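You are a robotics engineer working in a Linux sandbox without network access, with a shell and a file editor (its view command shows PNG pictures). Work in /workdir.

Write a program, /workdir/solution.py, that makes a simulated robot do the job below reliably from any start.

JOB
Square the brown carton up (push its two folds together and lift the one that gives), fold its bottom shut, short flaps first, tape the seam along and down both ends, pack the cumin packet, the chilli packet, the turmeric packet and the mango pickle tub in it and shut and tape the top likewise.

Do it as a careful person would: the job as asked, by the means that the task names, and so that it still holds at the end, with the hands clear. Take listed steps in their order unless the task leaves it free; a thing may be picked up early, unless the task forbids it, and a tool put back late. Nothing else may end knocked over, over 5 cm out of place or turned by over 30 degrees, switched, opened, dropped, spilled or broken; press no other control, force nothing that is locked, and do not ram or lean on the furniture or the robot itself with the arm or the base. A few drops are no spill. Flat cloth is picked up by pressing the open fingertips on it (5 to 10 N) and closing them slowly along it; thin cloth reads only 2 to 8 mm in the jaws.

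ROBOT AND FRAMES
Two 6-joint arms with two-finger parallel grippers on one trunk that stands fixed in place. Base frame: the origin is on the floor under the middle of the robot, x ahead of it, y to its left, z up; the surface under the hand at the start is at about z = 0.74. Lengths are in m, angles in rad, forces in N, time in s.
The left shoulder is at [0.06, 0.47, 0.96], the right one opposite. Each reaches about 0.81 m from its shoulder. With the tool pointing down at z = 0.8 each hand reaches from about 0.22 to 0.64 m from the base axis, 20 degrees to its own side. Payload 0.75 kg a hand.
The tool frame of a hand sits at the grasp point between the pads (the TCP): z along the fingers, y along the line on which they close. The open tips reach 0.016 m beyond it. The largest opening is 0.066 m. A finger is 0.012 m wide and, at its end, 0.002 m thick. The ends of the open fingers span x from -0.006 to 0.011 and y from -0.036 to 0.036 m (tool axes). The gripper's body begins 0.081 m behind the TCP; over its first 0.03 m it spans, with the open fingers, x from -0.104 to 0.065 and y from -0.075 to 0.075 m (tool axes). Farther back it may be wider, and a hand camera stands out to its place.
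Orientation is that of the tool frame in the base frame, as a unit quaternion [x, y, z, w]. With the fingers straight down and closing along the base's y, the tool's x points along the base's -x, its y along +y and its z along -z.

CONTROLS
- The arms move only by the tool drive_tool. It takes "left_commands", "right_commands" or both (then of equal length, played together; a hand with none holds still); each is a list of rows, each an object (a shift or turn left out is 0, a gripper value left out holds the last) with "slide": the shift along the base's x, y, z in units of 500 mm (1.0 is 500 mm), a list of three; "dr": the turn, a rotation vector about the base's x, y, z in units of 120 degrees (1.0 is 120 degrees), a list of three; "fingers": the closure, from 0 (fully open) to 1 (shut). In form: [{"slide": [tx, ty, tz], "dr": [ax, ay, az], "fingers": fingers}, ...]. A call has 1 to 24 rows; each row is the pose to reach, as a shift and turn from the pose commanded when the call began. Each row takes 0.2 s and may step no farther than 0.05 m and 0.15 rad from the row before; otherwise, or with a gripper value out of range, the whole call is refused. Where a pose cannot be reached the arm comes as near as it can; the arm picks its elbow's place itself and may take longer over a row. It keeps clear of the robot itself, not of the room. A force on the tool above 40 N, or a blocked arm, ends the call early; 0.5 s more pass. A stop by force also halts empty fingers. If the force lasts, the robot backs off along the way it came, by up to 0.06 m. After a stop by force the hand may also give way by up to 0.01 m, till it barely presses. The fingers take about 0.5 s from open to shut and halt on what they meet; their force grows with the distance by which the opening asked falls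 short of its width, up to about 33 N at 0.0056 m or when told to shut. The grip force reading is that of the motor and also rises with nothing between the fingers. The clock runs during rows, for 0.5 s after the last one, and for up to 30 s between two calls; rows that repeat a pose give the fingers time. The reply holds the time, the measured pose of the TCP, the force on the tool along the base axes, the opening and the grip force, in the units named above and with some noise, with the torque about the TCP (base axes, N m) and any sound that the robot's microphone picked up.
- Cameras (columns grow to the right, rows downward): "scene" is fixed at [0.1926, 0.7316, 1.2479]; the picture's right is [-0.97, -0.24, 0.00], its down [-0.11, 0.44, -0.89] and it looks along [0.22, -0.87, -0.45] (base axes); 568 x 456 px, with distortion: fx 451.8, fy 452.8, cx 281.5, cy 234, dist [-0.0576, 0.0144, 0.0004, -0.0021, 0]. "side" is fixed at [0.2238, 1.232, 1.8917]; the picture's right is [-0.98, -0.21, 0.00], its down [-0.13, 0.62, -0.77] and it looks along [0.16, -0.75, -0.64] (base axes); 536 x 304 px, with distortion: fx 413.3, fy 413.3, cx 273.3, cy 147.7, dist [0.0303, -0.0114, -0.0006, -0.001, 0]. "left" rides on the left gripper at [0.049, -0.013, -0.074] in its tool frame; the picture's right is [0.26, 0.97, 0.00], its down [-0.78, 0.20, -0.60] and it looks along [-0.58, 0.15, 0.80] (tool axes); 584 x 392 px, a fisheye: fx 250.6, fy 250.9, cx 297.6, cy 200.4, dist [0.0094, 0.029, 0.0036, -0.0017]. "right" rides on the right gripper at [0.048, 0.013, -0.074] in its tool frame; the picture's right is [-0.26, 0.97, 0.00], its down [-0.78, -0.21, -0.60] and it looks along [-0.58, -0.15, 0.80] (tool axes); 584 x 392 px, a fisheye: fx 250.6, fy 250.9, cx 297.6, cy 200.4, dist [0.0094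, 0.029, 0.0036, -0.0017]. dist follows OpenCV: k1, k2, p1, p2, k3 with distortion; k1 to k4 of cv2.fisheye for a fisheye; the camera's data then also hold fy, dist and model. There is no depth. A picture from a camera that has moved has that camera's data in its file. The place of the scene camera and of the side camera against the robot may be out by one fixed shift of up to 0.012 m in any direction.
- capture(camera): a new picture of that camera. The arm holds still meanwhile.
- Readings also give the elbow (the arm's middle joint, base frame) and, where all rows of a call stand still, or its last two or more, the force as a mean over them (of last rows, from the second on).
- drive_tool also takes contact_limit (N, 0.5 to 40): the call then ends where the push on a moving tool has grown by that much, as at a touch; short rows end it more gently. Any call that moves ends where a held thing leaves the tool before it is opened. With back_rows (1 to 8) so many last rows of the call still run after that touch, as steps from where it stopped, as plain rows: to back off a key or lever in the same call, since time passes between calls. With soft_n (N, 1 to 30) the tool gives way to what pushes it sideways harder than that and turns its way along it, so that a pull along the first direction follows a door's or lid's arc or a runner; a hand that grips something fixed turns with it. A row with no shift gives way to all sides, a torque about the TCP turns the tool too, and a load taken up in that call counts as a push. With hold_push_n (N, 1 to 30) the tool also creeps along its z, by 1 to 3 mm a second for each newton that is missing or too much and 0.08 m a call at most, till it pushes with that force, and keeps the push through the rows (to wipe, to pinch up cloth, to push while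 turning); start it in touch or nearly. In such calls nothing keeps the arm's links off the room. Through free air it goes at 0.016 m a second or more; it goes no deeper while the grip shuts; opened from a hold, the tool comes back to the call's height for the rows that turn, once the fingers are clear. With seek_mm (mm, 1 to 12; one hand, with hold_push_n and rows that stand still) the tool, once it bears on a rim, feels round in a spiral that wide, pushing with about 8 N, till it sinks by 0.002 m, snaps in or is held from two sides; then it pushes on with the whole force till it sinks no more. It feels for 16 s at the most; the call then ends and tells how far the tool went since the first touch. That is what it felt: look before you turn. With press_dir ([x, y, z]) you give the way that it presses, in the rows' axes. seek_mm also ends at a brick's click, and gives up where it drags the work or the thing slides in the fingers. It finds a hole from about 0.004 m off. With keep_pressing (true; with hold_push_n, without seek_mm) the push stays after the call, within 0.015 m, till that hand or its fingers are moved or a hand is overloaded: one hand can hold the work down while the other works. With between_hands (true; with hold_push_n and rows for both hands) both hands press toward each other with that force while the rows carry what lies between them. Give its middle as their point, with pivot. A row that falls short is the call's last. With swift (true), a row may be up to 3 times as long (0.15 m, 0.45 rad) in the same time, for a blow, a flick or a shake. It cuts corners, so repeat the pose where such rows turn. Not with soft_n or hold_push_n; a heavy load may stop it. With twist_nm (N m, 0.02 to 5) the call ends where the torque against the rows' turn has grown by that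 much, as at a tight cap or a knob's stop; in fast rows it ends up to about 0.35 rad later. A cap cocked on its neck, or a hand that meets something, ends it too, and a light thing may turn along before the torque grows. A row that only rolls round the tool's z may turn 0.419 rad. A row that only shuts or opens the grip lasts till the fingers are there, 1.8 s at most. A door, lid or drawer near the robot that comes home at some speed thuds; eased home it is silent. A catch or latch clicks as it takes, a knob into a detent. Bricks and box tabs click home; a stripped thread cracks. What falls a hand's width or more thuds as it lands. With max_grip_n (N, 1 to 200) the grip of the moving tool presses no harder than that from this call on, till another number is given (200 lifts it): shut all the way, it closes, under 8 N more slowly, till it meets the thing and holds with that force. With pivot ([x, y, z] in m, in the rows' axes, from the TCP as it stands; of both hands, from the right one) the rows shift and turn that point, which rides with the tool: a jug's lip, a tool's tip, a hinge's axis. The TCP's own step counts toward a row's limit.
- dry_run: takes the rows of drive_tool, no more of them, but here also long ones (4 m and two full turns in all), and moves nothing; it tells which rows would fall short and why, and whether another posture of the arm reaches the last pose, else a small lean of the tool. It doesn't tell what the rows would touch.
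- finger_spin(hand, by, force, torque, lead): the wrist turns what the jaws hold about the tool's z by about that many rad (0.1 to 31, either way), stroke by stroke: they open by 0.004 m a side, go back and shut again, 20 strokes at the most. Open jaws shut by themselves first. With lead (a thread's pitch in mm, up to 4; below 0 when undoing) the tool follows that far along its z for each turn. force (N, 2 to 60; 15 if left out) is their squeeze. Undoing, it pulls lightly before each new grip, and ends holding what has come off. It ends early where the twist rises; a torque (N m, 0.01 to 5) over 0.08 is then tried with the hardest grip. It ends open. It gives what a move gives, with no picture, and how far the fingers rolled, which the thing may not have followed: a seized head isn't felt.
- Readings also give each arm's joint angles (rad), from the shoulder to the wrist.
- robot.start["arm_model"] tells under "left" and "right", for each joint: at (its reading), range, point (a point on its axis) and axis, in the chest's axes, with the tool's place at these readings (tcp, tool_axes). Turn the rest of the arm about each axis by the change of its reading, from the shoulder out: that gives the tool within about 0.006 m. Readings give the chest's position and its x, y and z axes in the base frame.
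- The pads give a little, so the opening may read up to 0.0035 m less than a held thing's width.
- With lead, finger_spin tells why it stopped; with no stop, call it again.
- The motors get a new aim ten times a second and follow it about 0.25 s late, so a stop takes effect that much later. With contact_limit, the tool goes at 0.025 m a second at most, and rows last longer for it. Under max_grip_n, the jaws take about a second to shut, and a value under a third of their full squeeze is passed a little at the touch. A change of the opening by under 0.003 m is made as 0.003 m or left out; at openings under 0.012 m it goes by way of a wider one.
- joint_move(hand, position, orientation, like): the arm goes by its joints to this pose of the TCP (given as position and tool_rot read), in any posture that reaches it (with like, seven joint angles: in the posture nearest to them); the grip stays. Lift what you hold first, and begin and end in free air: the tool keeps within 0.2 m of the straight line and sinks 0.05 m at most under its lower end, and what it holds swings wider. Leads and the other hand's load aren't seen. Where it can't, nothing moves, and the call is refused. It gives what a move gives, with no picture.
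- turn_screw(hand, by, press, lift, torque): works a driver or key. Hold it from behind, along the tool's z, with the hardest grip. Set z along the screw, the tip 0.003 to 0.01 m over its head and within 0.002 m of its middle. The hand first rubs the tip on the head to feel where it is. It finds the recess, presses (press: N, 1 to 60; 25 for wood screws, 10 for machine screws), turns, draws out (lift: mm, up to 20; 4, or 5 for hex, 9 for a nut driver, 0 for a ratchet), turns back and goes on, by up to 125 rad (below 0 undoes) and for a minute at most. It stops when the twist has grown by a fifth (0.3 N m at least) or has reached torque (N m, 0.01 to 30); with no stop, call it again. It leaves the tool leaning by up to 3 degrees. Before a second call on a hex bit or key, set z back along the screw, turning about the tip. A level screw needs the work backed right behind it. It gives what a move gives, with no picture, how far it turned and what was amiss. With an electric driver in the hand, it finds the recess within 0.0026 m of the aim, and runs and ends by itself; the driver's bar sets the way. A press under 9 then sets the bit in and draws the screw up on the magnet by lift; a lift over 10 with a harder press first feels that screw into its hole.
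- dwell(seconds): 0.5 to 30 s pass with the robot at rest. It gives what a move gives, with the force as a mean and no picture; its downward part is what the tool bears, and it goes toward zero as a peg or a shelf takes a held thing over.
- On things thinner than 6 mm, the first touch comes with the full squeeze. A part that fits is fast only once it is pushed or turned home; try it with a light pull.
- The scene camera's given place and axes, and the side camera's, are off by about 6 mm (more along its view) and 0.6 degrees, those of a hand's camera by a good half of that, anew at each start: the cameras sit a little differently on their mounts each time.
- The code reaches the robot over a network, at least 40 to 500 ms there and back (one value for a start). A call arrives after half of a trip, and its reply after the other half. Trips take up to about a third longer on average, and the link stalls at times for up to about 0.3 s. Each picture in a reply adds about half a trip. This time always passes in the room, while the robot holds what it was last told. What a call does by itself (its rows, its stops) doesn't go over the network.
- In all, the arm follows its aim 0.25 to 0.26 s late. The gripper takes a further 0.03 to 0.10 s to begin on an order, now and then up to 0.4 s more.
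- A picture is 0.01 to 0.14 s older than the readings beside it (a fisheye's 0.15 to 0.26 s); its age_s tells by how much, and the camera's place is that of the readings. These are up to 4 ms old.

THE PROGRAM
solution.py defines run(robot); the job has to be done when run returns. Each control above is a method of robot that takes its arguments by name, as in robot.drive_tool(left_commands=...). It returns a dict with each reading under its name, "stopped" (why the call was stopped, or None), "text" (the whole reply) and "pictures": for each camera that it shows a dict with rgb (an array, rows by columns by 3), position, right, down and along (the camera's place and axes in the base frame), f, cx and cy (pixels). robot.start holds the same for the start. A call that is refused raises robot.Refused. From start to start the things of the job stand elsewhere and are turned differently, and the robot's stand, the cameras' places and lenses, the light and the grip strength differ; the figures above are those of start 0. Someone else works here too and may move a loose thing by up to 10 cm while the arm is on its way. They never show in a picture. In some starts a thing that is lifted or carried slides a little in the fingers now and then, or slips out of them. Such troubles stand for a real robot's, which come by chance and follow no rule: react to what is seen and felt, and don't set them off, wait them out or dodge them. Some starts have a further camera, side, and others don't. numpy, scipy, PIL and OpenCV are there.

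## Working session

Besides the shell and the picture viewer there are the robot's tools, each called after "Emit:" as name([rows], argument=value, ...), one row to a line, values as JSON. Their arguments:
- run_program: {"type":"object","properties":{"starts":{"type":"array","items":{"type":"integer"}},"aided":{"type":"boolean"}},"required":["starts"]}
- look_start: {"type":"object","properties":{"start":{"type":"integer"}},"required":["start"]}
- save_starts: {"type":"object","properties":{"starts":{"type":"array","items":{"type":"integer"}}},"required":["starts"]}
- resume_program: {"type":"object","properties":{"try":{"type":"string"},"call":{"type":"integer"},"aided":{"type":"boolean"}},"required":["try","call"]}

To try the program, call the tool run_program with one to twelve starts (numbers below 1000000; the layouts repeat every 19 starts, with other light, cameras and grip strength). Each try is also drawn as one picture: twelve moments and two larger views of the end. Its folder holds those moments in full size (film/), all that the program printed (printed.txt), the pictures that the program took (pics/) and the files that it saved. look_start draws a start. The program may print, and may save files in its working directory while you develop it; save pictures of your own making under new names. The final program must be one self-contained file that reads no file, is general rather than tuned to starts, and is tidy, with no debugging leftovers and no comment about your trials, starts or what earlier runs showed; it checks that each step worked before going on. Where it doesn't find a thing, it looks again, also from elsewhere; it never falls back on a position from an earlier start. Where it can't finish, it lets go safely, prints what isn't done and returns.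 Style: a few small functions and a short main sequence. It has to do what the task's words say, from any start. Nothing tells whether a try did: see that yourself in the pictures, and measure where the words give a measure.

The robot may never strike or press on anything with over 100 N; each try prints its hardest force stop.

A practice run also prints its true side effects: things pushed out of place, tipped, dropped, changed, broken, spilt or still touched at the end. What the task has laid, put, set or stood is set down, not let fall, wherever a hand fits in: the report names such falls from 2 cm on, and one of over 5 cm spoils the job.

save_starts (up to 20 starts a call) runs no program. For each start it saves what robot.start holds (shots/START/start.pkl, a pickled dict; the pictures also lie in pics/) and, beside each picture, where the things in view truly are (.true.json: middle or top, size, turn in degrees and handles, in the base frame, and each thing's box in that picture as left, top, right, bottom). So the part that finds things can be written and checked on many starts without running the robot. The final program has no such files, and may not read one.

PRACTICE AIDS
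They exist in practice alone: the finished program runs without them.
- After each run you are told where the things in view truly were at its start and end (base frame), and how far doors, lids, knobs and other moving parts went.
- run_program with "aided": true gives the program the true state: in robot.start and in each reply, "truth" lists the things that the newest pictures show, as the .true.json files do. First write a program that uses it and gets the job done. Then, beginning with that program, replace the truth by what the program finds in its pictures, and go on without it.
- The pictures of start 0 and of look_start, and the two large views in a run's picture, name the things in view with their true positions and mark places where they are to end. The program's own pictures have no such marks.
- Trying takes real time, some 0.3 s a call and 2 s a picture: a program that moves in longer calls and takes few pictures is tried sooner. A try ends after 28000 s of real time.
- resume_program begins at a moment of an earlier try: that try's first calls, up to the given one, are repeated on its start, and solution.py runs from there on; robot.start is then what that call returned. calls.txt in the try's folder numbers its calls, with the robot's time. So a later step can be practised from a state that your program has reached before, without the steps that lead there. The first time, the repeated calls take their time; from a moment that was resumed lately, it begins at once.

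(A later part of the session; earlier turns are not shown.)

```bash
cd /workdir; cat src/30_things.py src/40_squaring.py
```

```text
# ---------------------------------------------------------------- the things

LENGTH, WIDTH, HEIGHT, FLAP, CARD = 0.21, 0.15, 0.101, 0.076, 0.0035
PACKET = np.array([0.085, 0.048, 0.036])
TUB_RADIUS, TUB_HEIGHT = 0.026, 0.068

# Ranges of warmth and of greenness.
TINTS = {'carton': ((0.2, 1.5), (-0.2, 0.3)), 'tape gun': ((-2.0, -0.35), (-0.5, 0.25)), 'tape': ((0.75, 2.0), (-0.3, 0.5)),
         'cumin packet': ((-0.7, 0.3), (0.24, 2.0)), 'chilli packet': ((0.2, 2.5), (-2.5, -0.28)),
         'turmeric packet': ((0.4, 3.0), (0.42, 2.0)), 'mango pickle tub': ((1.1, 3.0), (-0.4, 0.35))}


def slab(x, y, z):
    """An upright block between pairs of coordinates."""
    return block(np.mean([x, y, z], 1), np.eye(3), np.ptp([x, y, z], axis=1))


def disc(x, y, radius, z):
    size = 2 * radius * np.cos(np.pi / 12), 2 * radius * np.sin(np.pi / 12), np.ptp(z)
    return [block([x, y, np.mean(z)], turn(Z, angle), size) for angle in range(0, 180, 30)]


class Thing:
    """Something on the table: its tinted blocks, the heights at which they show its plan, and where it was last seen."""

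    def __init__(self, name, parts, levels, turns=range(0, 180, 6)):
        self.name, self.parts, self.levels, self.turns = name, np.array(parts), levels, turns
        self.middle, self.yaw = np.array([0.45, 0.0, TABLE]), 0.0

    @property
    def axes(self):
        return turn(Z, self.yaw)

    def at(self, x=0.0, y=0.0, z=0.0):
        return self.middle + self.axes @ [x, y, z]

    def moved(self, middle, yaw):
        self.middle, self.yaw = np.append(middle[:2], TABLE), yaw

    def found(self, pose, outlines):
        self.moved(pose[:2], pose[2])

    def outline(self, camera):
        return Outline(camera, TINTS[self.name], isinstance(self, (Packet, Tub)))

    def bulk(self):
        return block(self.middle + Z * self.size[2] / 2, self.axes, self.size)

    def plan(self):
        return self.parts

    def forms(self):
        """Takes on each form that the thing may have, the expected one first and last."""
        yield

    def fit(self, rig, outlines, pose, **options):
        """Refines a pose (x, y, yaw); gives it with the share of the outline that was found."""
        return fit(rig, lambda v: placed(self.parts, [*v[:2], TABLE], turn(Z, v[2])), pose, [0.02, 0.02, 8], outlines, **options)


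class Packet(Thing):
    """A packet lying along x, held with the fingertips at a height. A grasp is how far ahead of the middle they go,
    the way they come from, and the hand's lean, roll and skew."""
    size, width, height = PACKET, PACKET[1], 0.022
    grasps = list(product([0.016], (0, 180), (18, 25, 32, 39), (-12, 0, 12), (-10, 0, 10)))

    def __init__(self, name):
        super().__init__(name, [block(Z * PACKET[2] / 2, np.eye(3), PACKET)], (0.004, 0.032))


class Tub(Thing):
    """The tub, known by its lid."""
    size, width, height = (0.047, 0.047, TUB_HEIGHT), 2 * TUB_RADIUS, 0.046
    grasps = list(product([0.004], range(0, 360, 10), [25], [0], [0]))

    def __init__(self, name):
        super().__init__(name, disc(0, 0, TUB_RADIUS, (TUB_HEIGHT - 0.016, TUB_HEIGHT)), (0.06,), [0])


class Gun(Thing):
    """The tape gun lying on its side with its nose along x, known by its handle and the hub of its roll."""
    size = (0.307, 0.125, 0.058)

    def __init__(self):
        parts = [slab((-0.153, -0.022), (-0.028, -0.006), (0.012, 0.046)), *disc(0.036, 0.008, 0.037, (0.054, 0.056))]
        super().__init__('tape gun', parts, (0.045,), range(-180, 180, 6))


def carton_blocks(corner=90.0, upper=(0, 0, 0, 0), lower=(0, 0, 0, 0)):
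    """Each wall with its two flaps, about the carton's middle, the seam along x; in the order -y, +x, +y, -x."""
    long, short = X * LENGTH, turn(Z, corner) @ X * WIDTH
    blocks = []
    for k, (edge, middle) in enumerate(((long, -short / 2), (short, long / 2), (-long, short / 2), (-short, -long / 2))):
        along, size = unit(edge), np.linalg.norm(edge)
        out = np.cross(along, Z)
        middle = middle + out * CARD / 2
        blocks.append(block(middle, np.column_stack([along, out, Z]), (size + CARD, CARD, HEIGHT)))
        for end, angle in ((Z, np.radians(upper[k])), (-Z, np.radians(lower[k]))):
            way = end * np.cos(angle) - out * np.sin(angle)
            hinge = middle + end * (HEIGHT / 2 - 0.004 * (k % 2))
            blocks.append(block(hinge + way * FLAP / 2, np.column_stack([along, np.cross(along, way), way]), (size - 0.005, CARD, FLAP)))
    return np.array(blocks)


class LyingCarton(Thing):
    """The carton on a long wall, whose middle is its origin; the folds run along x and the corner opens from -y."""

    def __init__(self):
        super().__init__('carton', [], (), range(-60, 61, 4))
        self.moved([0.35, 0.1], 0)
        self.opened(2.0)

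    def shape(self, corner):
        R = np.column_stack([-Y, Z, -X])
        return placed(carton_blocks(corner), Z * CARD + R @ turn(Z, corner) @ X * WIDTH / 2, R)

    def opened(self, corner):
        self.corner, self.parts, self.levels = corner, self.shape(corner), (0.005, WIDTH * np.sin(np.radians(corner)))

    def forms(self):
        for corner in (self.corner, 2, 88, 45, self.corner):
            self.opened(corner)
            yield

    def fit(self, rig, outlines, pose, **options):
        values, share = fit(rig, lambda v: placed(self.shape(v[3]), [*v[:2], TABLE], turn(Z, v[2])), [*pose, self.corner],
                            [0.02, 0.02, 8, 1 + self.corner / 10], outlines, **options)
        self.opened(values[3])
        return values[:3], share


class Carton(Thing):
    """The standing carton with its seam along x; flaps holds how far the upper ones are bent."""

    def __init__(self, middle, yaw, upright):
        self.name, self.turns, self.upright, self.flaps, self.taped = 'carton', range(-45, 135, 4), upright, np.zeros(4), False
        self.rim = HEIGHT + (0.002 if upright else FLAP - 0.001)
        self.levels, self.size = (0.005, self.rim), (LENGTH + 2 * CARD, WIDTH + 2 * CARD, self.rim + FLAP)
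        self.moved(middle, yaw)

    def moved(self, middle, yaw):
        """The seam's heading is kept between -45 and 135 degrees."""
        halves = int((yaw + 45) // 180)
        super().moved(middle, yaw - 180 * halves)
        self.flaps = np.roll(self.flaps, 2 * halves)

    def at(self, x=0.0, y=0.0, z=0.0):
        """A point, from the middle of the rim."""
        return super().at(x, y, z + self.rim)

    def flap(self, index, angle, radius, sideways=0.0):
        """A point on the outer face of an upper flap, and that face's normal."""
        out = turn(Z, self.yaw + 90 * (index - 1)) @ X
        side = np.cross(Z, out)
        bend = turn(side, -angle)
        hinge = self.at(z=-0.004 * (index % 2)) + out * ((LENGTH if index % 2 else WIDTH) + CARD) / 2
        return hinge + bend @ (Z * radius + out * CARD / 2) + side * sideways, bend @ out

    def shape(self, values):
        x, y, yaw, corner, *flaps = values
        core = block(0 * Z, np.column_stack([X, turn(Z, corner) @ X, Z]), (LENGTH, WIDTH, HEIGHT - 0.01))
        blocks = np.array([core, *carton_blocks(corner, flaps, [90 * self.upright] * 4)])
        return placed(blocks, [x, y, TABLE + self.rim - HEIGHT / 2], turn(Z, yaw + 45 - corner / 2))

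    def blocks(self):
        return self.shape([*self.middle[:2], self.yaw, 90, *self.flaps])

    def plan(self):
        return block(0 * Z, np.eye(3), self.size)[None]

    def forms(self):
        expected = self.flaps
        for folded in ((1, 1, 1, 1), (0, 1, 0, 1), (0, 0, 0, 0), (1, 1, 1, 1)):
            self.flaps = expected * folded
            yield

    def fit(self, rig, outlines, pose, **options):
        yaw = self.yaw + (pose[2] - self.yaw + 90) % 180 - 90
        return fit(rig, self.shape, [*pose[:2], yaw, 90, *self.flaps], [0.02, 0.02, 8, 4, 8, 8, 8, 8], outlines, **options)

    def found(self, pose, outlines):
        """Also notes flaps that stand higher than they should."""
        super().found(pose, outlines)
        for k, expected in enumerate(self.flaps):
            self.flaps[k] = next((angle for angle in range(0, int(expected) - 20, 10) if self.stands_out(k, angle, outlines)), expected)

    def stands_out(self, index, angle, outlines):
        """Whether card is seen wherever a flap at this angle would stand out from the carton as it is expected."""
        spots = product((0.04, 0.05, 0.06, 0.068), np.linspace(-0.06, 0.06, 7))
        probes, normal = np.array([self.flap(index, angle, *spot)[0] for spot in spots]), self.flap(index, angle, 0)[1]
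        blocks, votes = self.blocks(), []
        blocks[:, :, :3] *= 1 + 0.004 / np.linalg.norm(blocks[:, :, :3], axis=1, keepdims=True)
        for outline in outlines:
            origin = outline.camera.p
            free = ~struck(blocks, origin, probes) & (np.abs(unit(probes - origin) @ normal) > 0.2)
            votes += [vote for vote in outline.camera.sample(outline.vote, probes)[free] if vote]
        return len(votes) > 4 and np.mean(votes) > 0.8


# ---------------------------------------------------------------- finding things

CELL = 0.004
VIEWS = (55, 55), (85, 62), (35, 50)
CALIBRATION_VIEWS = ((55, 55), (40, 50, 0.3, 35), (60, 50, 0.3, 100), (120, 50, 0.3, 100), (120, 40, 0.37, 35),
                     (120, 40, 0.37, -100), (60, 60, 0.37, -100), (60, 60, 0.37, -35))


def rough_pose(thing, outlines):
    """How well and where the thing's plan best matches a top view made of the pictures."""
    table = grid((0.14, 0.76), (-0.48, 0.48), TABLE, CELL)
    votes = np.array([o.camera.sample(o.vote, table + Z * z) for o in outlines for z in thing.levels])
    view = np.where(votes.min(0) < -0.5, -1, votes.max(0))
    span = int(np.abs(thing.plan()[:, :2]).sum(2).max() * 1.5 / CELL) + 6
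    cells = grid(*[(-span * CELL, (span + 0.5) * CELL)] * 2, 0, CELL)
    plan = np.float32(struck(thing.plan(), Z * 100, cells.reshape(-1, 3))).reshape(cells.shape[:2])
    border = cv2.dilate(plan, np.ones((9, 9))) - cv2.dilate(plan, np.ones((3, 3)))
    pattern, best = plan / plan.sum() - border / border.sum(), (-np.inf,)
    for yaw in thing.turns:
        turned = cv2.warpAffine(pattern, cv2.getRotationMatrix2D((span, span), -yaw, 1), plan.shape)
        score = cv2.filter2D(view, -1, turned, borderType=cv2.BORDER_REPLICATE) / 2
        best = max(best, (score.max(), *table.reshape(-1, 3)[score.argmax(), :2], yaw))
    return best[0], best[1:]


def recognise(rig, thing, cameras, enough=1.35, **options):
    """Takes the thing's pose from the pictures; tells whether it was found in them."""
    outlines = [thing.outline(camera) for camera in cameras]
    for _ in thing.forms():
        score, pose = rough_pose(thing, outlines)
        pose, share = thing.fit(rig, outlines, pose, **options)
        if min(score, share) > enough / 3 and score + share > enough:
            thing.found(pose, outlines)
            return True
    return False


def viewpoint(hand, target, heading, elevation, distance=0.4, spin=0, aside=14):
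    """A pose from which the hand's camera sees the target, so many degrees aside from the fingers' way."""
    R = leaning(turn(Z, SIDE[hand] * heading) @ X, 90 - aside - elevation)
    sight = R @ turn(Y, -aside) @ Z
    R = turn(sight, SIDE[hand] * spin) @ R
    return in_reach(hand, target - sight * distance - R @ [0.049, 0, -0.074], R)


def survey(rig, target, *view):
    """Pictures from both hands."""
    try:
        rig.travel(*both(viewpoint, (target, *view)), fingers=dict(left=0, right=0))
    except Stopped:
        withdraw(rig)
    return [rig.look(hand) for hand in HANDS]


def search(rig, *things, **options):
    """Looks for things, from other places while one is missing; gives those that were not found."""
    for view in VIEWS:
        if things:
            cameras = survey(rig, np.mean([thing.middle + Z * max(thing.levels) * 0.7 for thing in things], 0), *view)
            things = [thing for thing in things if not recognise(rig, thing, cameras, **options)]
    return things


def locate(rig, *things, **options):
    for thing in search(rig, *things, **options):
        raise Failed(f'the {thing.name} was not found')


def calibrate(rig, flat):
    """Finds the errors of the joints' readings and of the cameras from many views of the flat carton."""
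    for _ in range(2):
        locate(rig, flat, wobble=WOBBLE * 8)
        target = flat.at(0, -WIDTH / 2)
        outlines = [flat.outline(camera) for view in CALIBRATION_VIEWS for camera in survey(rig, target, *view)]
        pose, share = flat.fit(rig, outlines, [*flat.middle[:2], flat.yaw], learn=True)
        if share > 0.7:
            return flat.moved(pose[:2], pose[2])
        rig.calibrate(BIAS_SPREAD * 0, np.diag(BIAS_SPREAD ** -2))
    raise Failed('the cameras could not be calibrated')


# ---------------------------------------------------------------- squaring the carton up and turning it

def feel_down(rig, *hands):
    """Lowers hands in small steps till each bears on something."""
    for _ in range(12):
        rig.move(**{hand: [(rig.arm[hand].aim[0] - Z * 0.003, None)] for hand in hands}, free=False)
        hands = [hand for hand in hands if rig.arm[hand].p[2] - rig.arm[hand].aim[0][2] < 0.0015 or rig.arm[hand].force[2] < 9]
        if not hands:
            return
    raise Stopped('nothing was felt under the fingers')


def slide_flat(rig, flat, goal):
    """Both hands press on the flat carton and slide it to the goal, with its folds pointing away."""
    def spot(hand, share):
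        return flat.middle + (goal - flat.middle) * share + turn(Z, flat.yaw * (1 - share)) @ [0, 0.05 if hand == 'left' else -0.1, 0.009]

    def pose(hand, share, up, down=0.0, along=0.0):
        R, way = turn(Z, flat.yaw * (1 - share)) @ leaning(Y * SIDE[hand], 20), spot(hand, 1) - spot(hand, 0)
        return *touching(spot(hand, share) + Z * up, R, Z, 0.046), way / max(np.linalg.norm(way), 0.02) * along - Z * down

    rig.travel(*both(pose, (0, 0.08)), fingers=dict(left=0.3, right=0.3))
    rig.move(*both(pose, (0, 0.014)))
    rig.move(*both(pose, (0, 0, 9)), free=False, step=0.01)
    rig.move(*both(pose, (0.2, 0, 9, 8), (0.9, 0, 9, 8), (1, 0, 9)), free=False, step=0.012, spin=0.05)
    rig.move(*both(pose, (1, 0.05)), free=False)
    flat.moved(goal, 0)


def fold_at(corner):
    """Where the fold that gives stands from the hinge of its wall."""
    return turn(X, -corner) @ -Y * WIDTH


def wedge_under(rig, flat):
    """The left hand backs the left fold; the right slides along the table till it meets the right fold."""
    def pose(hand, up, gap=0.0):
        if hand == 'left':
            return touching(flat.at(0, LENGTH / 2 + 0.009, up), frame(-Y - Z, Y), Z)
        return touching(flat.at(0, -LENGTH / 2 - WIDTH - 0.017 + gap, up), leaning(Y, 31), Z)

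    right = rig.arm['right']
    rig.travel(*both(pose, (0.05,)), fingers=dict(left=1, right=1))
    rig.move(*both(pose, (0.011,)), step=0.015)
    feel_down(rig, *HANDS)
    table = right.p[2] - pose('right', 0)[0][2]
    rig.go('right', pose('right', table + 0.002), free=False)
    rig.go('right', pose('right', table + 0.001, 0.004), step=0.004)
    level = right.aim[0][2]
    for _ in range(8):
        rig.go('right', (right.aim[0] + [0, 0.008, (level - right.p[2]) * 0.6], None), free=False, step=0.004)
        if right.aim[0][1] - right.p[1] > 0.007:
            return
    raise Stopped('the fold was not felt')


def square_up(rig, flat):
    """Pushes the folds together, lifts the right one, and bends the corners well past square so that they stay."""
    def lift(corner, push, down=0.0):
        return hinge + fold_at(corner), None, unit(Y * LENGTH - fold_at(corner)) * push - Z * down

    def top(corner, up, push=0.0):
        point = flat.at(0, -0.02, 2 * CARD + up) + fold_at(corner)
        return *tip_at(point, frame(turn(X, -36) @ -Z, Y)), -Z * push

    left, right = rig.arm['left'], rig.arm['right']
    wedge_under(rig, flat)
    hinge = right.p - fold_at(2)
    for corner, push in ((2, 15), (10, 20), (20, 18), (35, 15), (50, 14)):
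        rig.move([(None, None, -Y * push * 0.7)], [lift(corner, push)], free=False, step=0.008)
    rig.move([(None, None, -Y * 4)], [lift(corner, 7) for corner in (60, 70, 80, 88)], free=False, step=0.014)
    rig.move([(None, None)], [lift(90, 5, 8)], free=False, step=0.014)
    rig.go('left', (left.aim[0] + [0, 0.02, 0.015], None), (left.aim[0] + [0, 0.05, 0.17], None), top(94, 0.03), top(94, 0.012))
    feel_down(rig, 'left')
    up = left.p[2] - top(90, 0)[0][2]
    rig.move([top(corner, up, 8) for corner in (100, 104)], [lift(corner, 3.5, 1) for corner in (96, 100)], free=False, step=0.012)
    rig.go('right', (right.p + [0, -0.02, 0.015], None), (right.p + [0, -0.1, 0.05], None), free=False)
    rig.go('left', *[top(corner, up, 8) for corner in (112, 120, 128, 136)], free=False, step=0.012)
    rig.robot.dwell(seconds=3)
    rig.go('left', top(125, up, 4), top(112, up, 3), top(100, up + 0.002), top(94, up + 0.008), top(94, up + 0.05), free=False, step=0.016)
    flat.opened(88)


def roll_carton(rig, start, yaw, half, rolls, lift, end, closure):
    """Clamps the carton between the hands' fingertips, lifts it, rolls it about their line and sets it down."""
    def pose(hand, middle, roll, yaw=0.0, gap=0.0):
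        inward, s = turn(Z, yaw) @ Y * SIDE[hand], SIDE[hand]
        return *tip_at(middle - inward * (half + gap), turn(Z, yaw / 2) @ turn(Y, roll) @ frame(s * Y, s * Z)), inward * 10 * (gap == 0)

    first, last = rolls
    high = np.array([end[0], end[1], start[2] + lift])
    rig.travel(*both(pose, (start + Z * 0.15, first, yaw, 0.03)), fingers=dict(left=closure, right=closure))
    rig.move(*both(pose, (start, first, yaw, 0.016)))
    rig.move(*both(pose, (start, first, yaw)), free=False, step=0.008)
    rig.move(*both(pose, (start + Z * 0.05, first, yaw), (high, first + 15)), free=False, step=0.015)
    rig.move(*both(pose, (high, (first + last) / 2), (high, last - 10)), free=False)
    rig.move(*both(pose, (end + Z * 0.015, last)), free=False, step=0.015)
    rig.move(*both(pose, (end - Z * 0.003, last)), free=False, step=0.005)
    rig.move(*both(pose, (end, last, 0, 0.025)), free=False, step=0.01)
    rig.move(*both(pose, (end + Z * 0.15, last, 0, 0.04)), free=False)


def stand_up(rig, flat):
    """Stands the squared carton on its top flaps, its bottom up."""
    start = flat.at(0, -0.087 / np.tan(np.radians(flat.corner)), 0.094)
    end = np.array([0.335, start[1], TABLE + FLAP + HEIGHT / 2 - 0.001])
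    roll_carton(rig, start, flat.yaw, LENGTH / 2 + CARD, (-60, 30), 0.085, end, 0)


def turn_over(rig, box, goal):
    roll_carton(rig, box.middle + Z * 0.09, box.yaw, WIDTH / 2 + CARD, (0, 180), 0.1, goal + Z * 0.087, 0.7)
    box.moved(goal, 0)
```

```bash
cd /workdir; cat src/50_closing.py src/70_packing.py; cat mk.sh; cat dev/x3.py dev/x3b.py
```

```text
# ---------------------------------------------------------------- folding the flaps

def fold_short_flaps(rig, box):
    """With the seam across the table, bends both short flaps well past level, so that they stay nearly shut."""
    def pose(hand, angle, off=0.0, radius=0.05):
        s, inward = SIDE[hand], box.axes[:, 0] * SIDE[hand]
        point, normal = box.flap(2 + int(s), angle, radius, s * 0.02)
        R = turn(box.axes[:, 0], -12) @ turn(np.cross(Z, inward), -np.interp(angle, [0, 45, 125], [42, 36, 22])) @ frame(-Z, box.axes[:, 0])
        return *touching(point + normal * off, R, normal), -normal * 3 * (off == 0)

    rig.travel(*both(pose, (0, 0.04, 0.11)), fingers=dict(left=1, right=1))
    rig.move(*both(pose, (0, 0.018)))
    rig.move(*both(pose, *[(angle,) for angle in np.linspace(5, 130, 9)]), free=False, step=0.013)
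    rig.robot.dwell(seconds=8)
    rig.move(*both(pose, (105,), (85,), (68, 0.004), (60, 0.03), (60, 0.08)), free=False, step=0.02)
    box.flaps[[1, 3]] = 76


def fold_far_flap(rig, box, pincher):
    """One hand holds the short flaps level while the other bends the far long flap over them."""
    holder, inward = HANDS[pincher == 'left'], box.axes[:, 0] * SIDE[pincher]

    def hold(up):
        return tip_at(box.at(0, 0.028, up), leaning(-box.axes[:, 1], 4) @ turn(Z, 180))

    def pinch(angle, depth):
        point, normal = box.flap(0, angle, 0.058)
        return tip_at(point - normal * CARD / 2 - inward * (0.101 - depth), frame(inward, normal * SIDE[pincher]))

    rig.travel(**{holder: [hold(0.1)], pincher: [pinch(0, -0.07)]}, fingers=dict(left=0, right=0))
    rig.move(**{holder: [hold(0.045)], pincher: [pinch(0, -0.02)]})
    rig.go(holder, hold(-0.018), free=False, step=0.01)
    rig.go(pincher, pinch(0, 0.018), step=0.015)
    rig.go(pincher, fingers=1, free=False)
    rig.go(pincher, *[pinch(angle, 0.018) for angle in (15, 30, 45)], free=False, spin=0.09)
    rig.go(holder, hold(0.09), free=False)
    rig.go(pincher, *[pinch(angle, 0.018) for angle in (60, 78)], free=False, spin=0.09)
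    rig.robot.dwell(seconds=5)
    rig.go(pincher, *[pinch(angle, 0.018) for angle in (60, 45)], free=False)
    rig.go(pincher, fingers=0.7, free=False)
    rig.go(pincher, pinch(45, -0.05), free=False)
    rig.go(pincher, (rig.arm[pincher].p + Z * 0.1, None), free=False)
    box.flaps[:] = 42, 88, 0, 88


def swing(rig, box, goal, by):
    """The left hand takes the upright near or left flap and slides the carton to the goal, turning it by so many degrees."""
    def pose(share, up):
        Q = turn(Z, box.yaw + 90 + by * share)
        return box.at(z=up) + (goal - box.middle) * share + Q @ X * (WIDTH + CARD) / 2, Q @ leaning(-Y, 10)

    park(rig, 'right')
    rig.travel([pose(0, 0.115)], fingers=dict(left=0.2))
    rig.go('left', pose(0, 0.055), step=0.015)
    rig.go('left', fingers=1, free=False)
    rig.go('left', *[pose(share, 0.057) for share in np.linspace(0.1, 1, 10)], free=False, step=0.015, spin=0.08)
    rig.go('left', fingers=0.3, free=False)
    rig.go('left', pose(1, 0.12))
    box.moved(goal, box.yaw + by)


def fold_long_flaps(rig, box):
    """With the seam pointing away, one right finger presses its flap shut and the other backs the wall against the left hand."""
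    def left(angle, off=0.0, push=0.0, radius=0.063):
        point, normal = box.flap(2, angle, radius - angle / 12000)
        return *touching(point + normal * off, leaning(-box.axes[:, 1], 46), normal), -normal * push

    def right(angle, off=0.0, down=0.0, inward=0.0, radius=0.056):
        point, normal = box.flap(0, angle, radius)
        R = box.axes @ turn(X, 30) @ leaning(X, 8)
        return *tip_at(point + normal * (off + 0.001) - R[:, 1] * 0.033, R), box.axes @ [0, inward, -down]

    rig.travel([left(0, 0.04, radius=0.11)], [right(20, 0.05, radius=0.11)], fingers=dict(left=1, right=0))
    rig.move([left(0, 0.015)], [right(30, 0.015)])
    rig.go('right', *[right(angle) for angle in (40, 55, 70, 85)], right(90, 0, 18), free=False, step=0.014)
    rig.move([left(angle, 0, 6) for angle in range(0, 91, 15)], [right(90, 0, 18, 7 * np.cos(np.radians(angle))) for angle in range(0, 91, 15)],
             free=False, step=0.012)
    rig.move([left(90, 0, 10)], [right(90, 0, 10)], free=False)
    rig.robot.dwell(seconds=6)
    rig.move(*[[pose(70), pose(50, 0.008), pose(40, 0.06)] for pose in (left, right)], free=False, step=0.02)
    box.flaps[:] = 52, 88, 52, 88


def hold_seam(rig, box):
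    """The left hand's open fingers press both long flaps down at the near end."""
    def pose(up):
        return touching(box.at(-0.08, 0, 0.002 + up), leaning(box.axes[:, 0], 25), Z, 0.066)

    rig.travel([pose(0.09)], fingers=dict(left=0))
    rig.go('left', pose(0.06))
    rig.go('left', pose(0.008), (*pose(0), -Z * 18), free=False, step=0.012)
    box.flaps[:] = 90


def hold_edge(rig, box):
    """The left hand leaves the seam to the tape and holds the carton down by its left flap."""
    def pose(up):
        return touching(box.at(0, 0.06, 0.003 + up), box.axes @ turn(X, -40) @ leaning(X, 10), Z)

    p = rig.arm['left'].p + Z * 0.02
    rig.go('left', (p, None), free=False)
    rig.go('left', (p + box.axes @ [0, 0.08, 0.02], None), pose(0.03), fingers=1)
    rig.go('left', pose(0.005), (*pose(0), -Z * 14), step=0.01, free=False)


# ---------------------------------------------------------------- packing

def hand_points():
    """Points on the open fingers, the gripper's body, its cameras and the wrist, in tool axes."""
    points = [(x, s * y, 0.016 - d) for d in np.arange(0, 0.09, 0.012) for s in (-1, 1)
              for x in (-0.006 - d / 4, 0.011 + d / 7) for y in (0.033, 0.036 + d / 2)]
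    points += product((-0.032, 0.032), np.linspace(-0.075, 0.075, 7), (-0.081, -0.11))
    points += product((-0.104, 0.065), (-0.025, 0, 0.025), (-0.075, -0.1, -0.13))
    return np.array(points + list(product((-0.04, 0.04), (-0.035, 0.035), np.linspace(-0.12, -0.24, 5))))


def clearance(points, blocks):
    half = np.linalg.norm(blocks[:, :, :3], axis=1)[:, None]
    beyond = np.abs((points - blocks[:, None, :, 3]) @ (blocks[:, :, :3] / half)) - half
    return (np.linalg.norm(np.maximum(beyond, 0), axis=2) + np.minimum(beyond.max(2), 0)).min()


def grasp_pose(thing, grasp, back=0.0, up=0.0):
    """A slanted hand is shifted so that its fingers pass the thing's upper edges with equal room."""
    ahead, heading, lean, roll, skew = grasp
    along = turn(Z, heading + thing.yaw) @ X
    toward, side = turn(Z, skew) @ along, np.cross(Z, along)
    R = turn(toward, roll) @ leaning(toward, lean)
    point = thing.middle + along * ahead + side * (side @ R[:, 2]) * 0.008 + Z * (thing.height - abs(roll) * 0.0002 + up)
    return tip_at(point - R[:, 2] * back, R)


def grasp_cost(thing, hand, grasp, others):
    """Grows with an awkward hand, a stretched arm and a want of room."""
    p, R = grasp_pose(thing, grasp)
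    q, before = (joints_for(hand, p - R[:, 2] * back, R, np.array([0, 0, 0, 0, 1.0, 0])) for back in (0, 0.05))
    if min(joint_margin(q), joint_margin(before)) < 0.03 or min(q[4], before[4]) < 0.18:
        return np.inf
    top = np.array(list(product((-1, 0, 1), (-1, 1), [1], [1]))) @ thing.bulk().T
    forearm = np.linspace(*chain(hand, q)[3][2:4], 10) - Z * 0.035
    points = np.vstack([top, forearm, *[p + (hand_points() - Z * back) @ R.T for back in (0, 0.025, 0.05)]])
    room = clearance(points, np.array([slab((0, 1), (-1, 1), (0.6, TABLE)), *[other.bulk() for other in others]]))
    stretch = np.linalg.norm(p - HAND * R[:, 2] - shoulder(hand))
    awkward = [(grasp[2] - 25) / 12, grasp[3] / 12, grasp[4] / 14]
    tight = [(stretch - 0.55) / 0.015, (0.012 - room) / 0.004, (0.2 - joint_margin(q)) / 0.04, (0.35 - q[4]) / 0.05]
    return np.sum(np.square([*awkward, *np.maximum(tight, 0)])) + 0.2 * abs(q[5])


def plan_grasp(thing, others, grasps, hands=HANDS):
    """The best of the grasps, with its cost and its hand."""
    return min((grasp_cost(thing, hand, grasp, others), hand, grasp) for hand in hands for grasp in grasps)


def approach(rig, thing, hand, grasp):
    """Takes the open hand close to the thing and aims anew from there."""
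    park(rig, HANDS[hand == 'left'])
    rig.travel(**{hand: [in_reach(hand, *grasp_pose(thing, grasp, 0.05, 0.17))]}, fingers={hand: 0})
    rig.go(hand, grasp_pose(thing, grasp, 0.05, 0.04), grasp_pose(thing, grasp, 0.05))
    middle, yaw = thing.middle, thing.yaw
    if not recognise(rig, thing, [rig.look(hand)], 1.1, wobble=CLOSE) or np.linalg.norm(thing.middle - middle) > 0.025:
        raise Stopped(f'the {thing.name} is not where it was')
    thing.yaw = yaw if isinstance(thing, Tub) else yaw + (thing.yaw - yaw + 90) % 180 - 90


def holds(rig, thing, hand):
    return -0.016 < rig.arm[hand].opening - thing.width < 0.006


def grip(rig, thing, hand, grasp):
    arm = rig.arm[hand]
    rig.go(hand, grasp_pose(thing, grasp, 0.04))
    rig.go(hand, grasp_pose(thing, grasp), step=0.012)
    if arm.p[2] > arm.aim[0][2] + 0.009:
        raise Stopped(f'a finger came down on the {thing.name}')
    rig.go(hand, fingers=1, free=False, max_grip_n=15)
    if not holds(rig, thing, hand):
        raise Stopped(f'the {thing.name} was missed')


def let_go(rig, thing, hand, grasp, up=0.0):
    rig.go(hand, fingers=0, free=False, max_grip_n=200)
    rig.go(hand, grasp_pose(thing, grasp, 0.03, up + 0.02), in_reach(hand, *grasp_pose(thing, grasp, 0.03, 0.2)), free=False)


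def plan_slide(thing, others):
    """A hand, and the places and grasps on the way along which it slides the thing to where it can be taken well."""
    def stage(share, first, x, y):
        there = copy(thing)
        there.moved(thing.middle + ([x, y, TABLE] - thing.middle) * share, thing.yaw)
        return there, (0, first[1], first[2] + (25 - first[2]) * share * isinstance(thing, Packet), 0, 0)

    plain, plans = [grasp for grasp in thing.grasps if grasp[2:] == (25, 0, 0)], []
    firsts = [plan_grasp(thing, others, list(product([0], range(0, 360, 10), range(18, 61, 7), [0], [0])), [hand]) for hand in HANDS]
    for x, y in product((0.49, 0.51, 0.53, 0.55), thing.middle[1] + np.linspace(-0.18, 0.18, 19)):
        after = plan_grasp(stage(1, plain[0], x, y)[0], others, plain)[0] + 15 * np.linalg.norm([x, y, TABLE] - thing.middle)
        for cost, hand, first in firsts if after < 50 else ():
            way = [stage(share, first, x, y) for share in np.linspace(0, 1, 5)]
            plans.append((after + np.mean([grasp_cost(there, hand, grasp, others) for there, grasp in way]), hand, first, x, y))
    cost, hand, *plan = min(plans, default=(np.inf, None))
    if cost == np.inf:
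        raise Failed(f'the {thing.name} is out of reach')
    return hand, lambda share: stage(share, *plan)


def draw_near(rig, thing, others):
    """Slides a thing that lies awkwardly: the tub in the grip, a packet under the pressing fingertips."""
    hand, stage = plan_slide(thing, others)
    grasp = stage(0)[1]
    approach(rig, thing, hand, grasp)
    way = [stage(share) for share in np.linspace(0, 1, 5)]
    if isinstance(thing, Tub):
        up = 0.0
        grip(rig, thing, hand, grasp)
        rig.go(hand, *[grasp_pose(*step, up=0.004) for step in way], grasp_pose(*way[-1]), free=False, step=0.012)
    else:
        up, pull = thing.size[2] - thing.height + 0.004, unit(way[-1][0].middle - thing.middle) * 3
        rig.go(hand, grasp_pose(thing, grasp, 0, up + 0.015), fingers=0.65)
        rig.go(hand, (*grasp_pose(thing, grasp, 0, up), -Z * 6), free=False, step=0.006)
        rig.go(hand, *[(*grasp_pose(*step, up=up), pull - Z * 6) for step in way[1:]], free=False, step=0.012)
        rig.go(hand, grasp_pose(*way[-1], up=up + 0.025), free=False)
    let_go(rig, way[-1][0], hand, way[-1][1], up)
    thing.moved(way[-1][0].middle, thing.yaw)


def inside(box, hand, along, across, up):
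    """The fingertips over the floor of the carton, which stands with its seam across the table; across is away from the robot."""
    toward = -box.axes[:, 1] * np.sign(across)
    lean = 25 if across > 0 else np.interp(up, [0.15, 0.21], [25, 8])
    return in_reach(hand, *tip_at(box.at(along, -across, 0.0075 - box.rim + up), leaning(toward, lean)))


def place(rig, box, thing, hand, along, across, to_end=False):
    """Lowers the thing between the flaps, sets it on the floor, slides a packet to the far wall and lets go."""
    arm, over, middle, height = rig.arm[hand], partial(inside, box, hand), np.sign(across) * 0.018, thing.height
    rig.go(hand, in_reach(hand, arm.aim[0] * [1, 1, 0] + Z * 1.02, arm.aim[1]))
    rig.travel(**{hand: [over(along / 2, middle, 0.255)]})
    rig.go(hand, over(along / 2, middle, 0.215))
    rig.go(hand, over(along, middle, 0.168), over(along, across, 0.152), over(along, across, 0.07), free=across > 0, step=0.015)
    rig.go(hand, over(along, across, height + 0.012), free=False, step=0.015)
    if arm.p[2] - arm.aim[0][2] + thing.size[2] > 0.078:
        raise Stopped(f'the {thing.name} does not go down')
    rig.go(hand, over(along, across, height + 0.001), over(along, across + 0.01 * (across > 0), height + 0.001), free=False, step=0.005)
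    rig.go(hand, fingers=0.05, free=False, max_grip_n=200)
    if to_end:
        push_aside(rig, hand, over, along, across)
    rig.go(hand, over(0, across * 0.9, 0.1), over(0, across * 0.9, 0.152), over(0, middle, 0.235), free=False)


def push_aside(rig, hand, over, along, across):
    """The fingers go down shut beside the packet and open, so that they push it to the end of the carton."""
    side, near = np.sign(along), across - 0.008
    rig.go(hand, over(along, across, 0.058), free=False)
    rig.go(hand, over(-side * 0.021, near, 0.058), fingers=1)
    rig.go(hand, over(-side * 0.021, near, 0.024), free=False, step=0.01)
    rig.go(hand, over(-side * 0.009, near, 0.024), free=False, step=0.006)
    rig.go(hand, *[over(side * s, near, 0.024) for s in np.linspace(-0.006, 0.015, 8)], fingers=(1, 0), free=False)
    rig.go(hand, over(0, near, 0.043), fingers=0.3, free=False)


def along_inside(rig, box, thing):
    """Looks down into the carton: how far along the seam the thing lies, or nan if it doesn't show."""
    floor = grid((-0.1, 0.1), (-0.07, 0.07), thing.levels[-1] + 0.0075, CELL)
    for view in ((85, 63), (55, 62)):
        seen = [floor[camera.sample(thing.outline(camera).vote, floor @ box.axes.T + box.middle) > 0]
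                for camera in survey(rig, box.at(z=-0.05), *view)]
        if max(map(len, seen)) * CELL ** 2 > 0.0007:
            return np.vstack(seen)[:, 0].mean()
    return np.nan


def carry(rig, box, thing, hand, grasp, spot):
    """Lifts the gripped thing into the carton; if that is stopped, it goes back to where it lay."""
    try:
        rig.go(hand, grasp_pose(thing, grasp, 0, 0.03), step=0.012)
        rig.go(hand, in_reach(hand, *grasp_pose(thing, grasp, 0.03, 0.12)))
        if not holds(rig, thing, hand):
            raise Stopped(f'the {thing.name} slipped')
        place(rig, box, thing, hand, *spot)
    except Failed:
        if rig.arm[hand].shut and holds(rig, thing, hand):
            draw_back(rig, hand, 1.02)
            rig.travel(**{hand: [in_reach(hand, *grasp_pose(thing, grasp, 0, up)) for up in (0.24, 0.12)]})
            rig.go(hand, grasp_pose(thing, grasp, 0, 0.02), grasp_pose(thing, grasp), free=False, step=0.012)
            let_go(rig, thing, hand, grasp)
        raise


def pack(rig, box, thing, goods, gun, spot):
    """Puts one thing into the carton at a spot of its floor; the other goods still lie on the table."""
    others = [box, gun, *goods]
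    for slides_left in (2, 1, 0):
        locate(rig, thing, *goods)
        cost, hand, grasp = plan_grasp(thing, others, thing.grasps)
        if cost < (12, 8, 5)[slides_left]:
            approach(rig, thing, hand, grasp)
            grip(rig, thing, hand, grasp)
            return carry(rig, box, thing, hand, grasp, spot)
        if slides_left:
            draw_near(rig, thing, others)
            locate(rig, box)
    raise Stopped(f'the {thing.name} lies too awkwardly')


#!/bin/bash
# mk.sh [-r RUN CALL]... files...
cd /workdir; RES="RESUMES = {}"
while [ "$1" = "-r" ]; do RES="$RES
$(python3 - "$2" "$3" <<'PY'
import sys,pickle,base64,glob
n=int(sys.argv[2]); L=pickle.load(open(f'runs/{sys.argv[1]}/log.pkl','rb'))
e=[e for e in L if e['n']<=n and 'state' in e][-1]; t=[x['o']['time_s'] for x in L if x['n']<=n and 'time_s' in x['o']][-1]
print(f"RESUMES[{t}] = ({n}, {base64.b64encode(pickle.dumps((e['state'],e['memo'],e['TRUTH'])))!r})")
PY
)"; shift 3; done
{ cat src/[0-8]*.py dev/dbg.py dev/aid.py "$@"; echo "$RES"; } > solution.py; python3 -m py_compile solution.py; date
_sight = sight_gun
def sight_gun(rig, gun):
    SC.clear(); ok = _sight(rig, gun); _state(rig); t = ''
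    if TRUTH.get('blue tape gun', {}).get('n', -1) >= NCALL[0] - 1:
        d, a, b = true_seat(TRUTH, rig.arm['right']); tip = gun.hold.T @ (ROLLER - gun.grip) - (turn(Y, -d) @ HOLD).T @ (ROLLER - GRIP - [a, 0, b])
        t = f"true {ri([d, a * 1000, b * 1000])} roller err {ri(gun.hold @ tip * 1000)}"
    note('SIGHT', r3(max(SC), 2), 'seen', ri([np.degrees(rotvec(HOLD @ gun.hold.T)[1]), *(gun.grip - GRIP)[::2] * 1000]), t)
    return ok
def trial(job): steps(job)
_ts = tape_shows; TS = []
def tape_shows(*a): o = _ts(*a); TS.append(o); return o
def _w(name):
    f = globals()[name]
    def g(*a): TS.clear(); o = f(*a); note('  contrast', r3(TS, 2)); return o
    globals()[name] = g
_w('seam_is_taped'); _w('ends_are_taped')
_sight = sight_gun
def sight_gun(rig, gun):
    SC.clear(); ok = _sight(rig, gun); _state(rig); t = ''
    if TRUTH.get('blue tape gun', {}).get('n', -1) >= NCALL[0] - 1:
        d, a, b = true_seat(TRUTH, rig.arm['right']); tip = gun.hold.T @ (ROLLER - gun.grip) - (turn(Y, -d) @ HOLD).T @ (ROLLER - GRIP - [a, 0, b])
        t = f"true {ri([d, a * 1000, b * 1000])} roller err {ri(gun.hold @ tip * 1000)}"
    note('SIGHT', r3(max(SC), 2), 'seen', ri([np.degrees(rotvec(HOLD @ gun.hold.T)[1]), *(gun.grip - GRIP)[::2] * 1000]), t)
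    return ok
_ts = tape_shows; TS = []
def tape_shows(*a): o = _ts(*a); TS.append(o); return o
def _w(name):
    f = globals()[name]
    def g(*a): TS.clear(); o = f(*a); note('  contrast', r3(TS, 2)); return o
    globals()[name] = g
_w('seam_is_taped'); _w('ends_are_taped')
```

```bash
cd /workdir; ls runs | tail -30; cat dev/dbg.py | head -120; cat dev/aid.py | head -150
```

```text
065_start237
065_start239
065_start240
065_start242
065_start243
065_start244
066_start228
066_start230
066_start231
066_start232
066_start234
066_start236
066_start238
066_start240
066_start241
066_start244
066_start245
066_start246
067_start228
068_start228
069_start228
070_start228
071_start228
072_start228
073_start228
073_start231
073_start232
073_start240
073_start241
073_start245
# ---- development logging (never part of the final program)
import pickle, traceback, sys, base64
def say(*a):
    with open('say.txt', 'a') as f: print(*a, file=f)
def note(*a):
    say(*a)
    with open("note.txt", "a") as f: print(f'#{NCALL[0]}', *a, file=f)
def r3(x, n=3): return np.round(np.asarray(x, float), n).tolist()
def ri(x): return str(np.int32(np.round(x)).tolist()).replace(' ', '')
RIG = []; JOB = []; LOG = []; TRUTH = {}; NCALL = [0]; MEMO = {}
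def _note(o):
    for t in o.get('truth') or []: TRUTH[t['name'].replace('brown carton ', '')] = dict(t, n=NCALL[0])
def flaps(): return ' '.join(f"{''.join(w[0] for w in k.split()[:2])}={v['now']:.0f}" for k, v in sorted(TRUTH.items()) if 'now' in v and v['n'] >= NCALL[0] - 1 and abs(v['now']) > 3.5 and abs(v['now'] - 90) > 3.5 and k not in ('back wall', 'right wall'))
def tline():
    c = TRUTH.get('brown carton')
    return f"C{ri(np.array(c['centre']) * 1000)} {c['yaw']:.0f} {c.get('tilt')} " + flaps() if c else ''
class Spy:
    def __init__(s, robot): s.r = robot; s.start = robot.start; s.Refused = robot.Refused; _note(robot.start)
    def __getattr__(s, name):
        def call(**kw):
            o = getattr(s.r, name)(**kw); NCALL[0] += 1; _note(o)
            LOG.append(dict(n=NCALL[0], name=name, kw=kw, o={k: v for k, v in o.items() if k not in ('pictures', 'truth')}, pic=(o.get('pictures') or {}).get(kw.get('camera')), cam=kw.get('camera'), bias=RIG[0].bias, TRUTH=dict(TRUTH)))
            return o
        return call
_follow = Rig.follow
def _logged(s, paths, fingers={}, free=True, **options):
    aims = {h: v[-1] for h, v in paths.items()}; n0 = len(s.heard); fr = sys._getframe(1)
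    while fr.f_code.co_name in ('move', 'go', 'travel', 'roll', 'f2'): fr = fr.f_back
    try: _follow(s, paths, fingers, free, **options)
    finally:
        line = f"#{NCALL[0]} {s.reply['time_s']:.0f}s {fr.f_code.co_name}"
        for h, (p, R, *_) in aims.items():
            a = s.arm[h]; line += f" {h[0].upper()}{ri(p * 1000)} e{ri((a.p - p) * 1000)} {np.degrees(np.linalg.norm(rotvec(a.R @ R.T))):.0f}d F{ri(a.force)} o{a.opening*1000:.0f}"
        _state(s); say(line, tline(), s.heard[n0:], s.reply['stopped'] or '')
        if s.heard[n0:] or s.reply['stopped']: note(fr.f_code.co_name, s.heard[n0:], s.reply['stopped'] or '')
Rig.follow = _logged
def _state(rig):
    if not LOG: return
    LOG[-1]['state'] = {h: dict(a.__dict__) for h, a in rig.arm.items()}; MEMO['bias'] = rig.bias, rig.certainty; MEMO['whites'] = rig.whites
    MEMO['job'] = {k: (type(v).__name__, v.__dict__) for k, v in JOB[0].__dict__.items() if isinstance(v, Thing)}
    LOG[-1]['memo'] = pickle.dumps(MEMO)
def true_pose(th):
    get = lambda k: TRUTH[k] if k in TRUTH and TRUTH[k]['n'] >= NCALL[0] - 1 else None
    if isinstance(th, LyingCarton):
        t = get('brown carton'); return t and [*t['centre'][:2], t['yaw'] + 90]
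    if isinstance(th, Carton):
        f, b, t = get('brown carton'), get('back wall'), get('inside')
        if f and b: return [*(np.array(f['centre']) + b['centre'])[:2] / 2, f['yaw']]
        return t and [*t['top'][:2], t['yaw']]
    t = get('blue tape gun' if th.name == 'tape gun' else th.name)
    return t and [*t['centre'][:2], t['yaw'] + 90 * ('packet' in th.name)]
SC = []; _rough, _fit, _rec = rough_pose, fit, recognise
def rough_pose(*a): o = _rough(*a); SC.append(o[0]); return o
def fit(*a, **k):
    o = _fit(*a, **k); SC.append(o[1])
    if k.get('learn'): note('calibrated', r3(o[0]), r3(o[1], 2), *[ri(RIG[0].bias[BIAS[h]] * np.repeat([1000, 57.3, 57.3, 57.3], 3)) for h in HANDS])
    return o
def recognise(rig, th, cams, *a, **k):
    SC.clear(); m0, y0 = th.middle, th.yaw; ok = _rec(rig, th, cams, *a, **k); t = true_pose(th); _state(rig)
    note(th.name.split()[0], 'ok' if ok else 'NOT FOUND', r3(SC, 2), ri([*th.middle[:2] * 1000, th.yaw]), 'vs expected', ri([*(th.middle - m0)[:2] * 1000, (th.yaw - y0 + 90) % 180 - 90]),
         'err ' + ri([*(th.middle[:2] - t[:2]) * 1000, (th.yaw - t[2] + 90) % 180 - 90]) if t else '', ri(th.flaps) if hasattr(th, 'flaps') else '', ri(th.corner) if hasattr(th, 'corner') else '', flaps() if th.name == 'carton' else '')
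    return ok
def _wrap(name):
    f = globals()[name]
    def g(*a, **k): o = f(*a, **k); note(name, o); return o
    globals()[name] = g
for _n in ('along_inside', 'seam_is_taped', 'ends_are_taped'): _wrap(_n)
def steps(job, first=0, last=99):
    for k, (name, step) in enumerate(STEPS.items()):
        if first <= k <= last: note('=====', k, name, f"{job.rig.reply['time_s']:.0f}s"); step(job); dump()
    if last == 99: park(job.rig, *HANDS); note('===== END', f"{job.rig.reply['time_s']:.0f}s")
def dump(): pickle.dump(LOG, open('log.pkl', 'wb'))
def run(robot):
    RESUME = RESUMES and robot.start.get('time_s', 1) > 0 and RESUMES[min(RESUMES, key=lambda t: abs(t - robot.start['time_s']))]
    if RESUME: NCALL[0] = RESUME[0]
    rig = Rig(Spy(robot)); RIG.append(rig); job = Job(rig); JOB.append(job)
    if RESUME:
        st, memo, truth = pickle.loads(base64.b64decode(RESUME[1]))
        MEMO.update(pickle.loads(memo))
        for k, v in truth.items(): TRUTH.setdefault(k, v)
        for h, d in st.items(): rig.arm[h].__dict__.update(d)
        rig.bias, rig.certainty = MEMO['bias']; rig.whites = MEMO.get('whites', rig.whites)
        for k, (cls, d) in MEMO['job'].items(): o = object.__new__(globals()[cls]); o.__dict__.update(d); setattr(job, k, o)
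        if 'left_position' in robot.start: rig.take(robot.start)
    try: trial(job)
    except Exception as e: note('EXC', repr(e), [f.name for f in traceback.extract_tb(e.__traceback__)][2:]); print(repr(e))
    dump()
def true_roller(T, R):
    t = T['blue tape gun']; c, h = np.array(t['centre']), np.array(t['handles'][0])
    d, v, x = unit(c - h), unit([0.094, 0.017, 0]), np.zeros(2)
    def axes(x): return R @ turn(Z, x[0]) @ HOLD.T @ turn(Y, x[1])
    for _ in range(6):
        f = axes(x) @ v; J = np.column_stack([(axes(x + e) @ v - f) for e in np.eye(2)]); x = x + np.linalg.lstsq(J, d - f, rcond=None)[0]
    G = axes(x); true_roller.pry = x
    return c + G @ ROLLER, G
def true_seat(T, arm):
    p, G = true_roller(T, arm.R); g = (arm.R @ HOLD.T).T @ G; G = arm.R @ HOLD.T @ turn(Y, np.degrees(np.arctan2(-g[2, 0], g[0, 0])))
    s = ROLLER + G.T @ (arm.p - p) - GRIP
    return np.degrees(np.arctan2(-g[2, 0], g[0, 0])), s[0], s[2]
```

```bash
cd /workdir; grep -n "SIGHT\|take_gun\|put_gun" runs/073_start241/note.txt | cut -c1-200; echo; grep -n "SIGHT\|take_gun\|put_gun" runs/073_start245/note.txt | cut -c1-200
```

```text
17:#167 SIGHT 0.96 seen [6,-1,3] true [6,-2,0] roller err [-1,0,-2]
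20:#174 SIGHT 0.97 seen [9,-5,2] true [9,-6,-2] roller err [-1,0,-3]
30:#217 SIGHT 0.98 seen [2,2,-1] true [1,1,0] roller err [-1,0,-1]
33:#224 SIGHT 0.98 seen [5,-1,2] true [5,-3,-2] roller err [-1,0,-3]
42:#264 SIGHT 0.38 seen [0,0,0] true [-6,3,21] roller err [3,0,2]

16:#155 SIGHT 0.94 seen [3,-3,9] true [3,-2,10] roller err [1,0,2]
19:#162 SIGHT 0.84 seen [6,-9,4] true [7,-8,6] roller err [1,0,2]
29:#205 SIGHT 0.97 seen [3,-4,8] true [2,-3,9] roller err [1,0,0]
32:#212 SIGHT 0.94 seen [5,-10,5] true [5,-9,6] roller err [2,0,1]
41:#252 SIGHT 0.95 seen [5,-5,8] true [6,-4,8] roller err [1,0,2]
44:#259 SIGHT 0.94 seen [7,-10,4] true [8,-9,4] roller err [1,0,3]
49:#273 put_gun  stopped in row 1 (right hand): the held thing left the tool; the commanded pose is now the measured one
```

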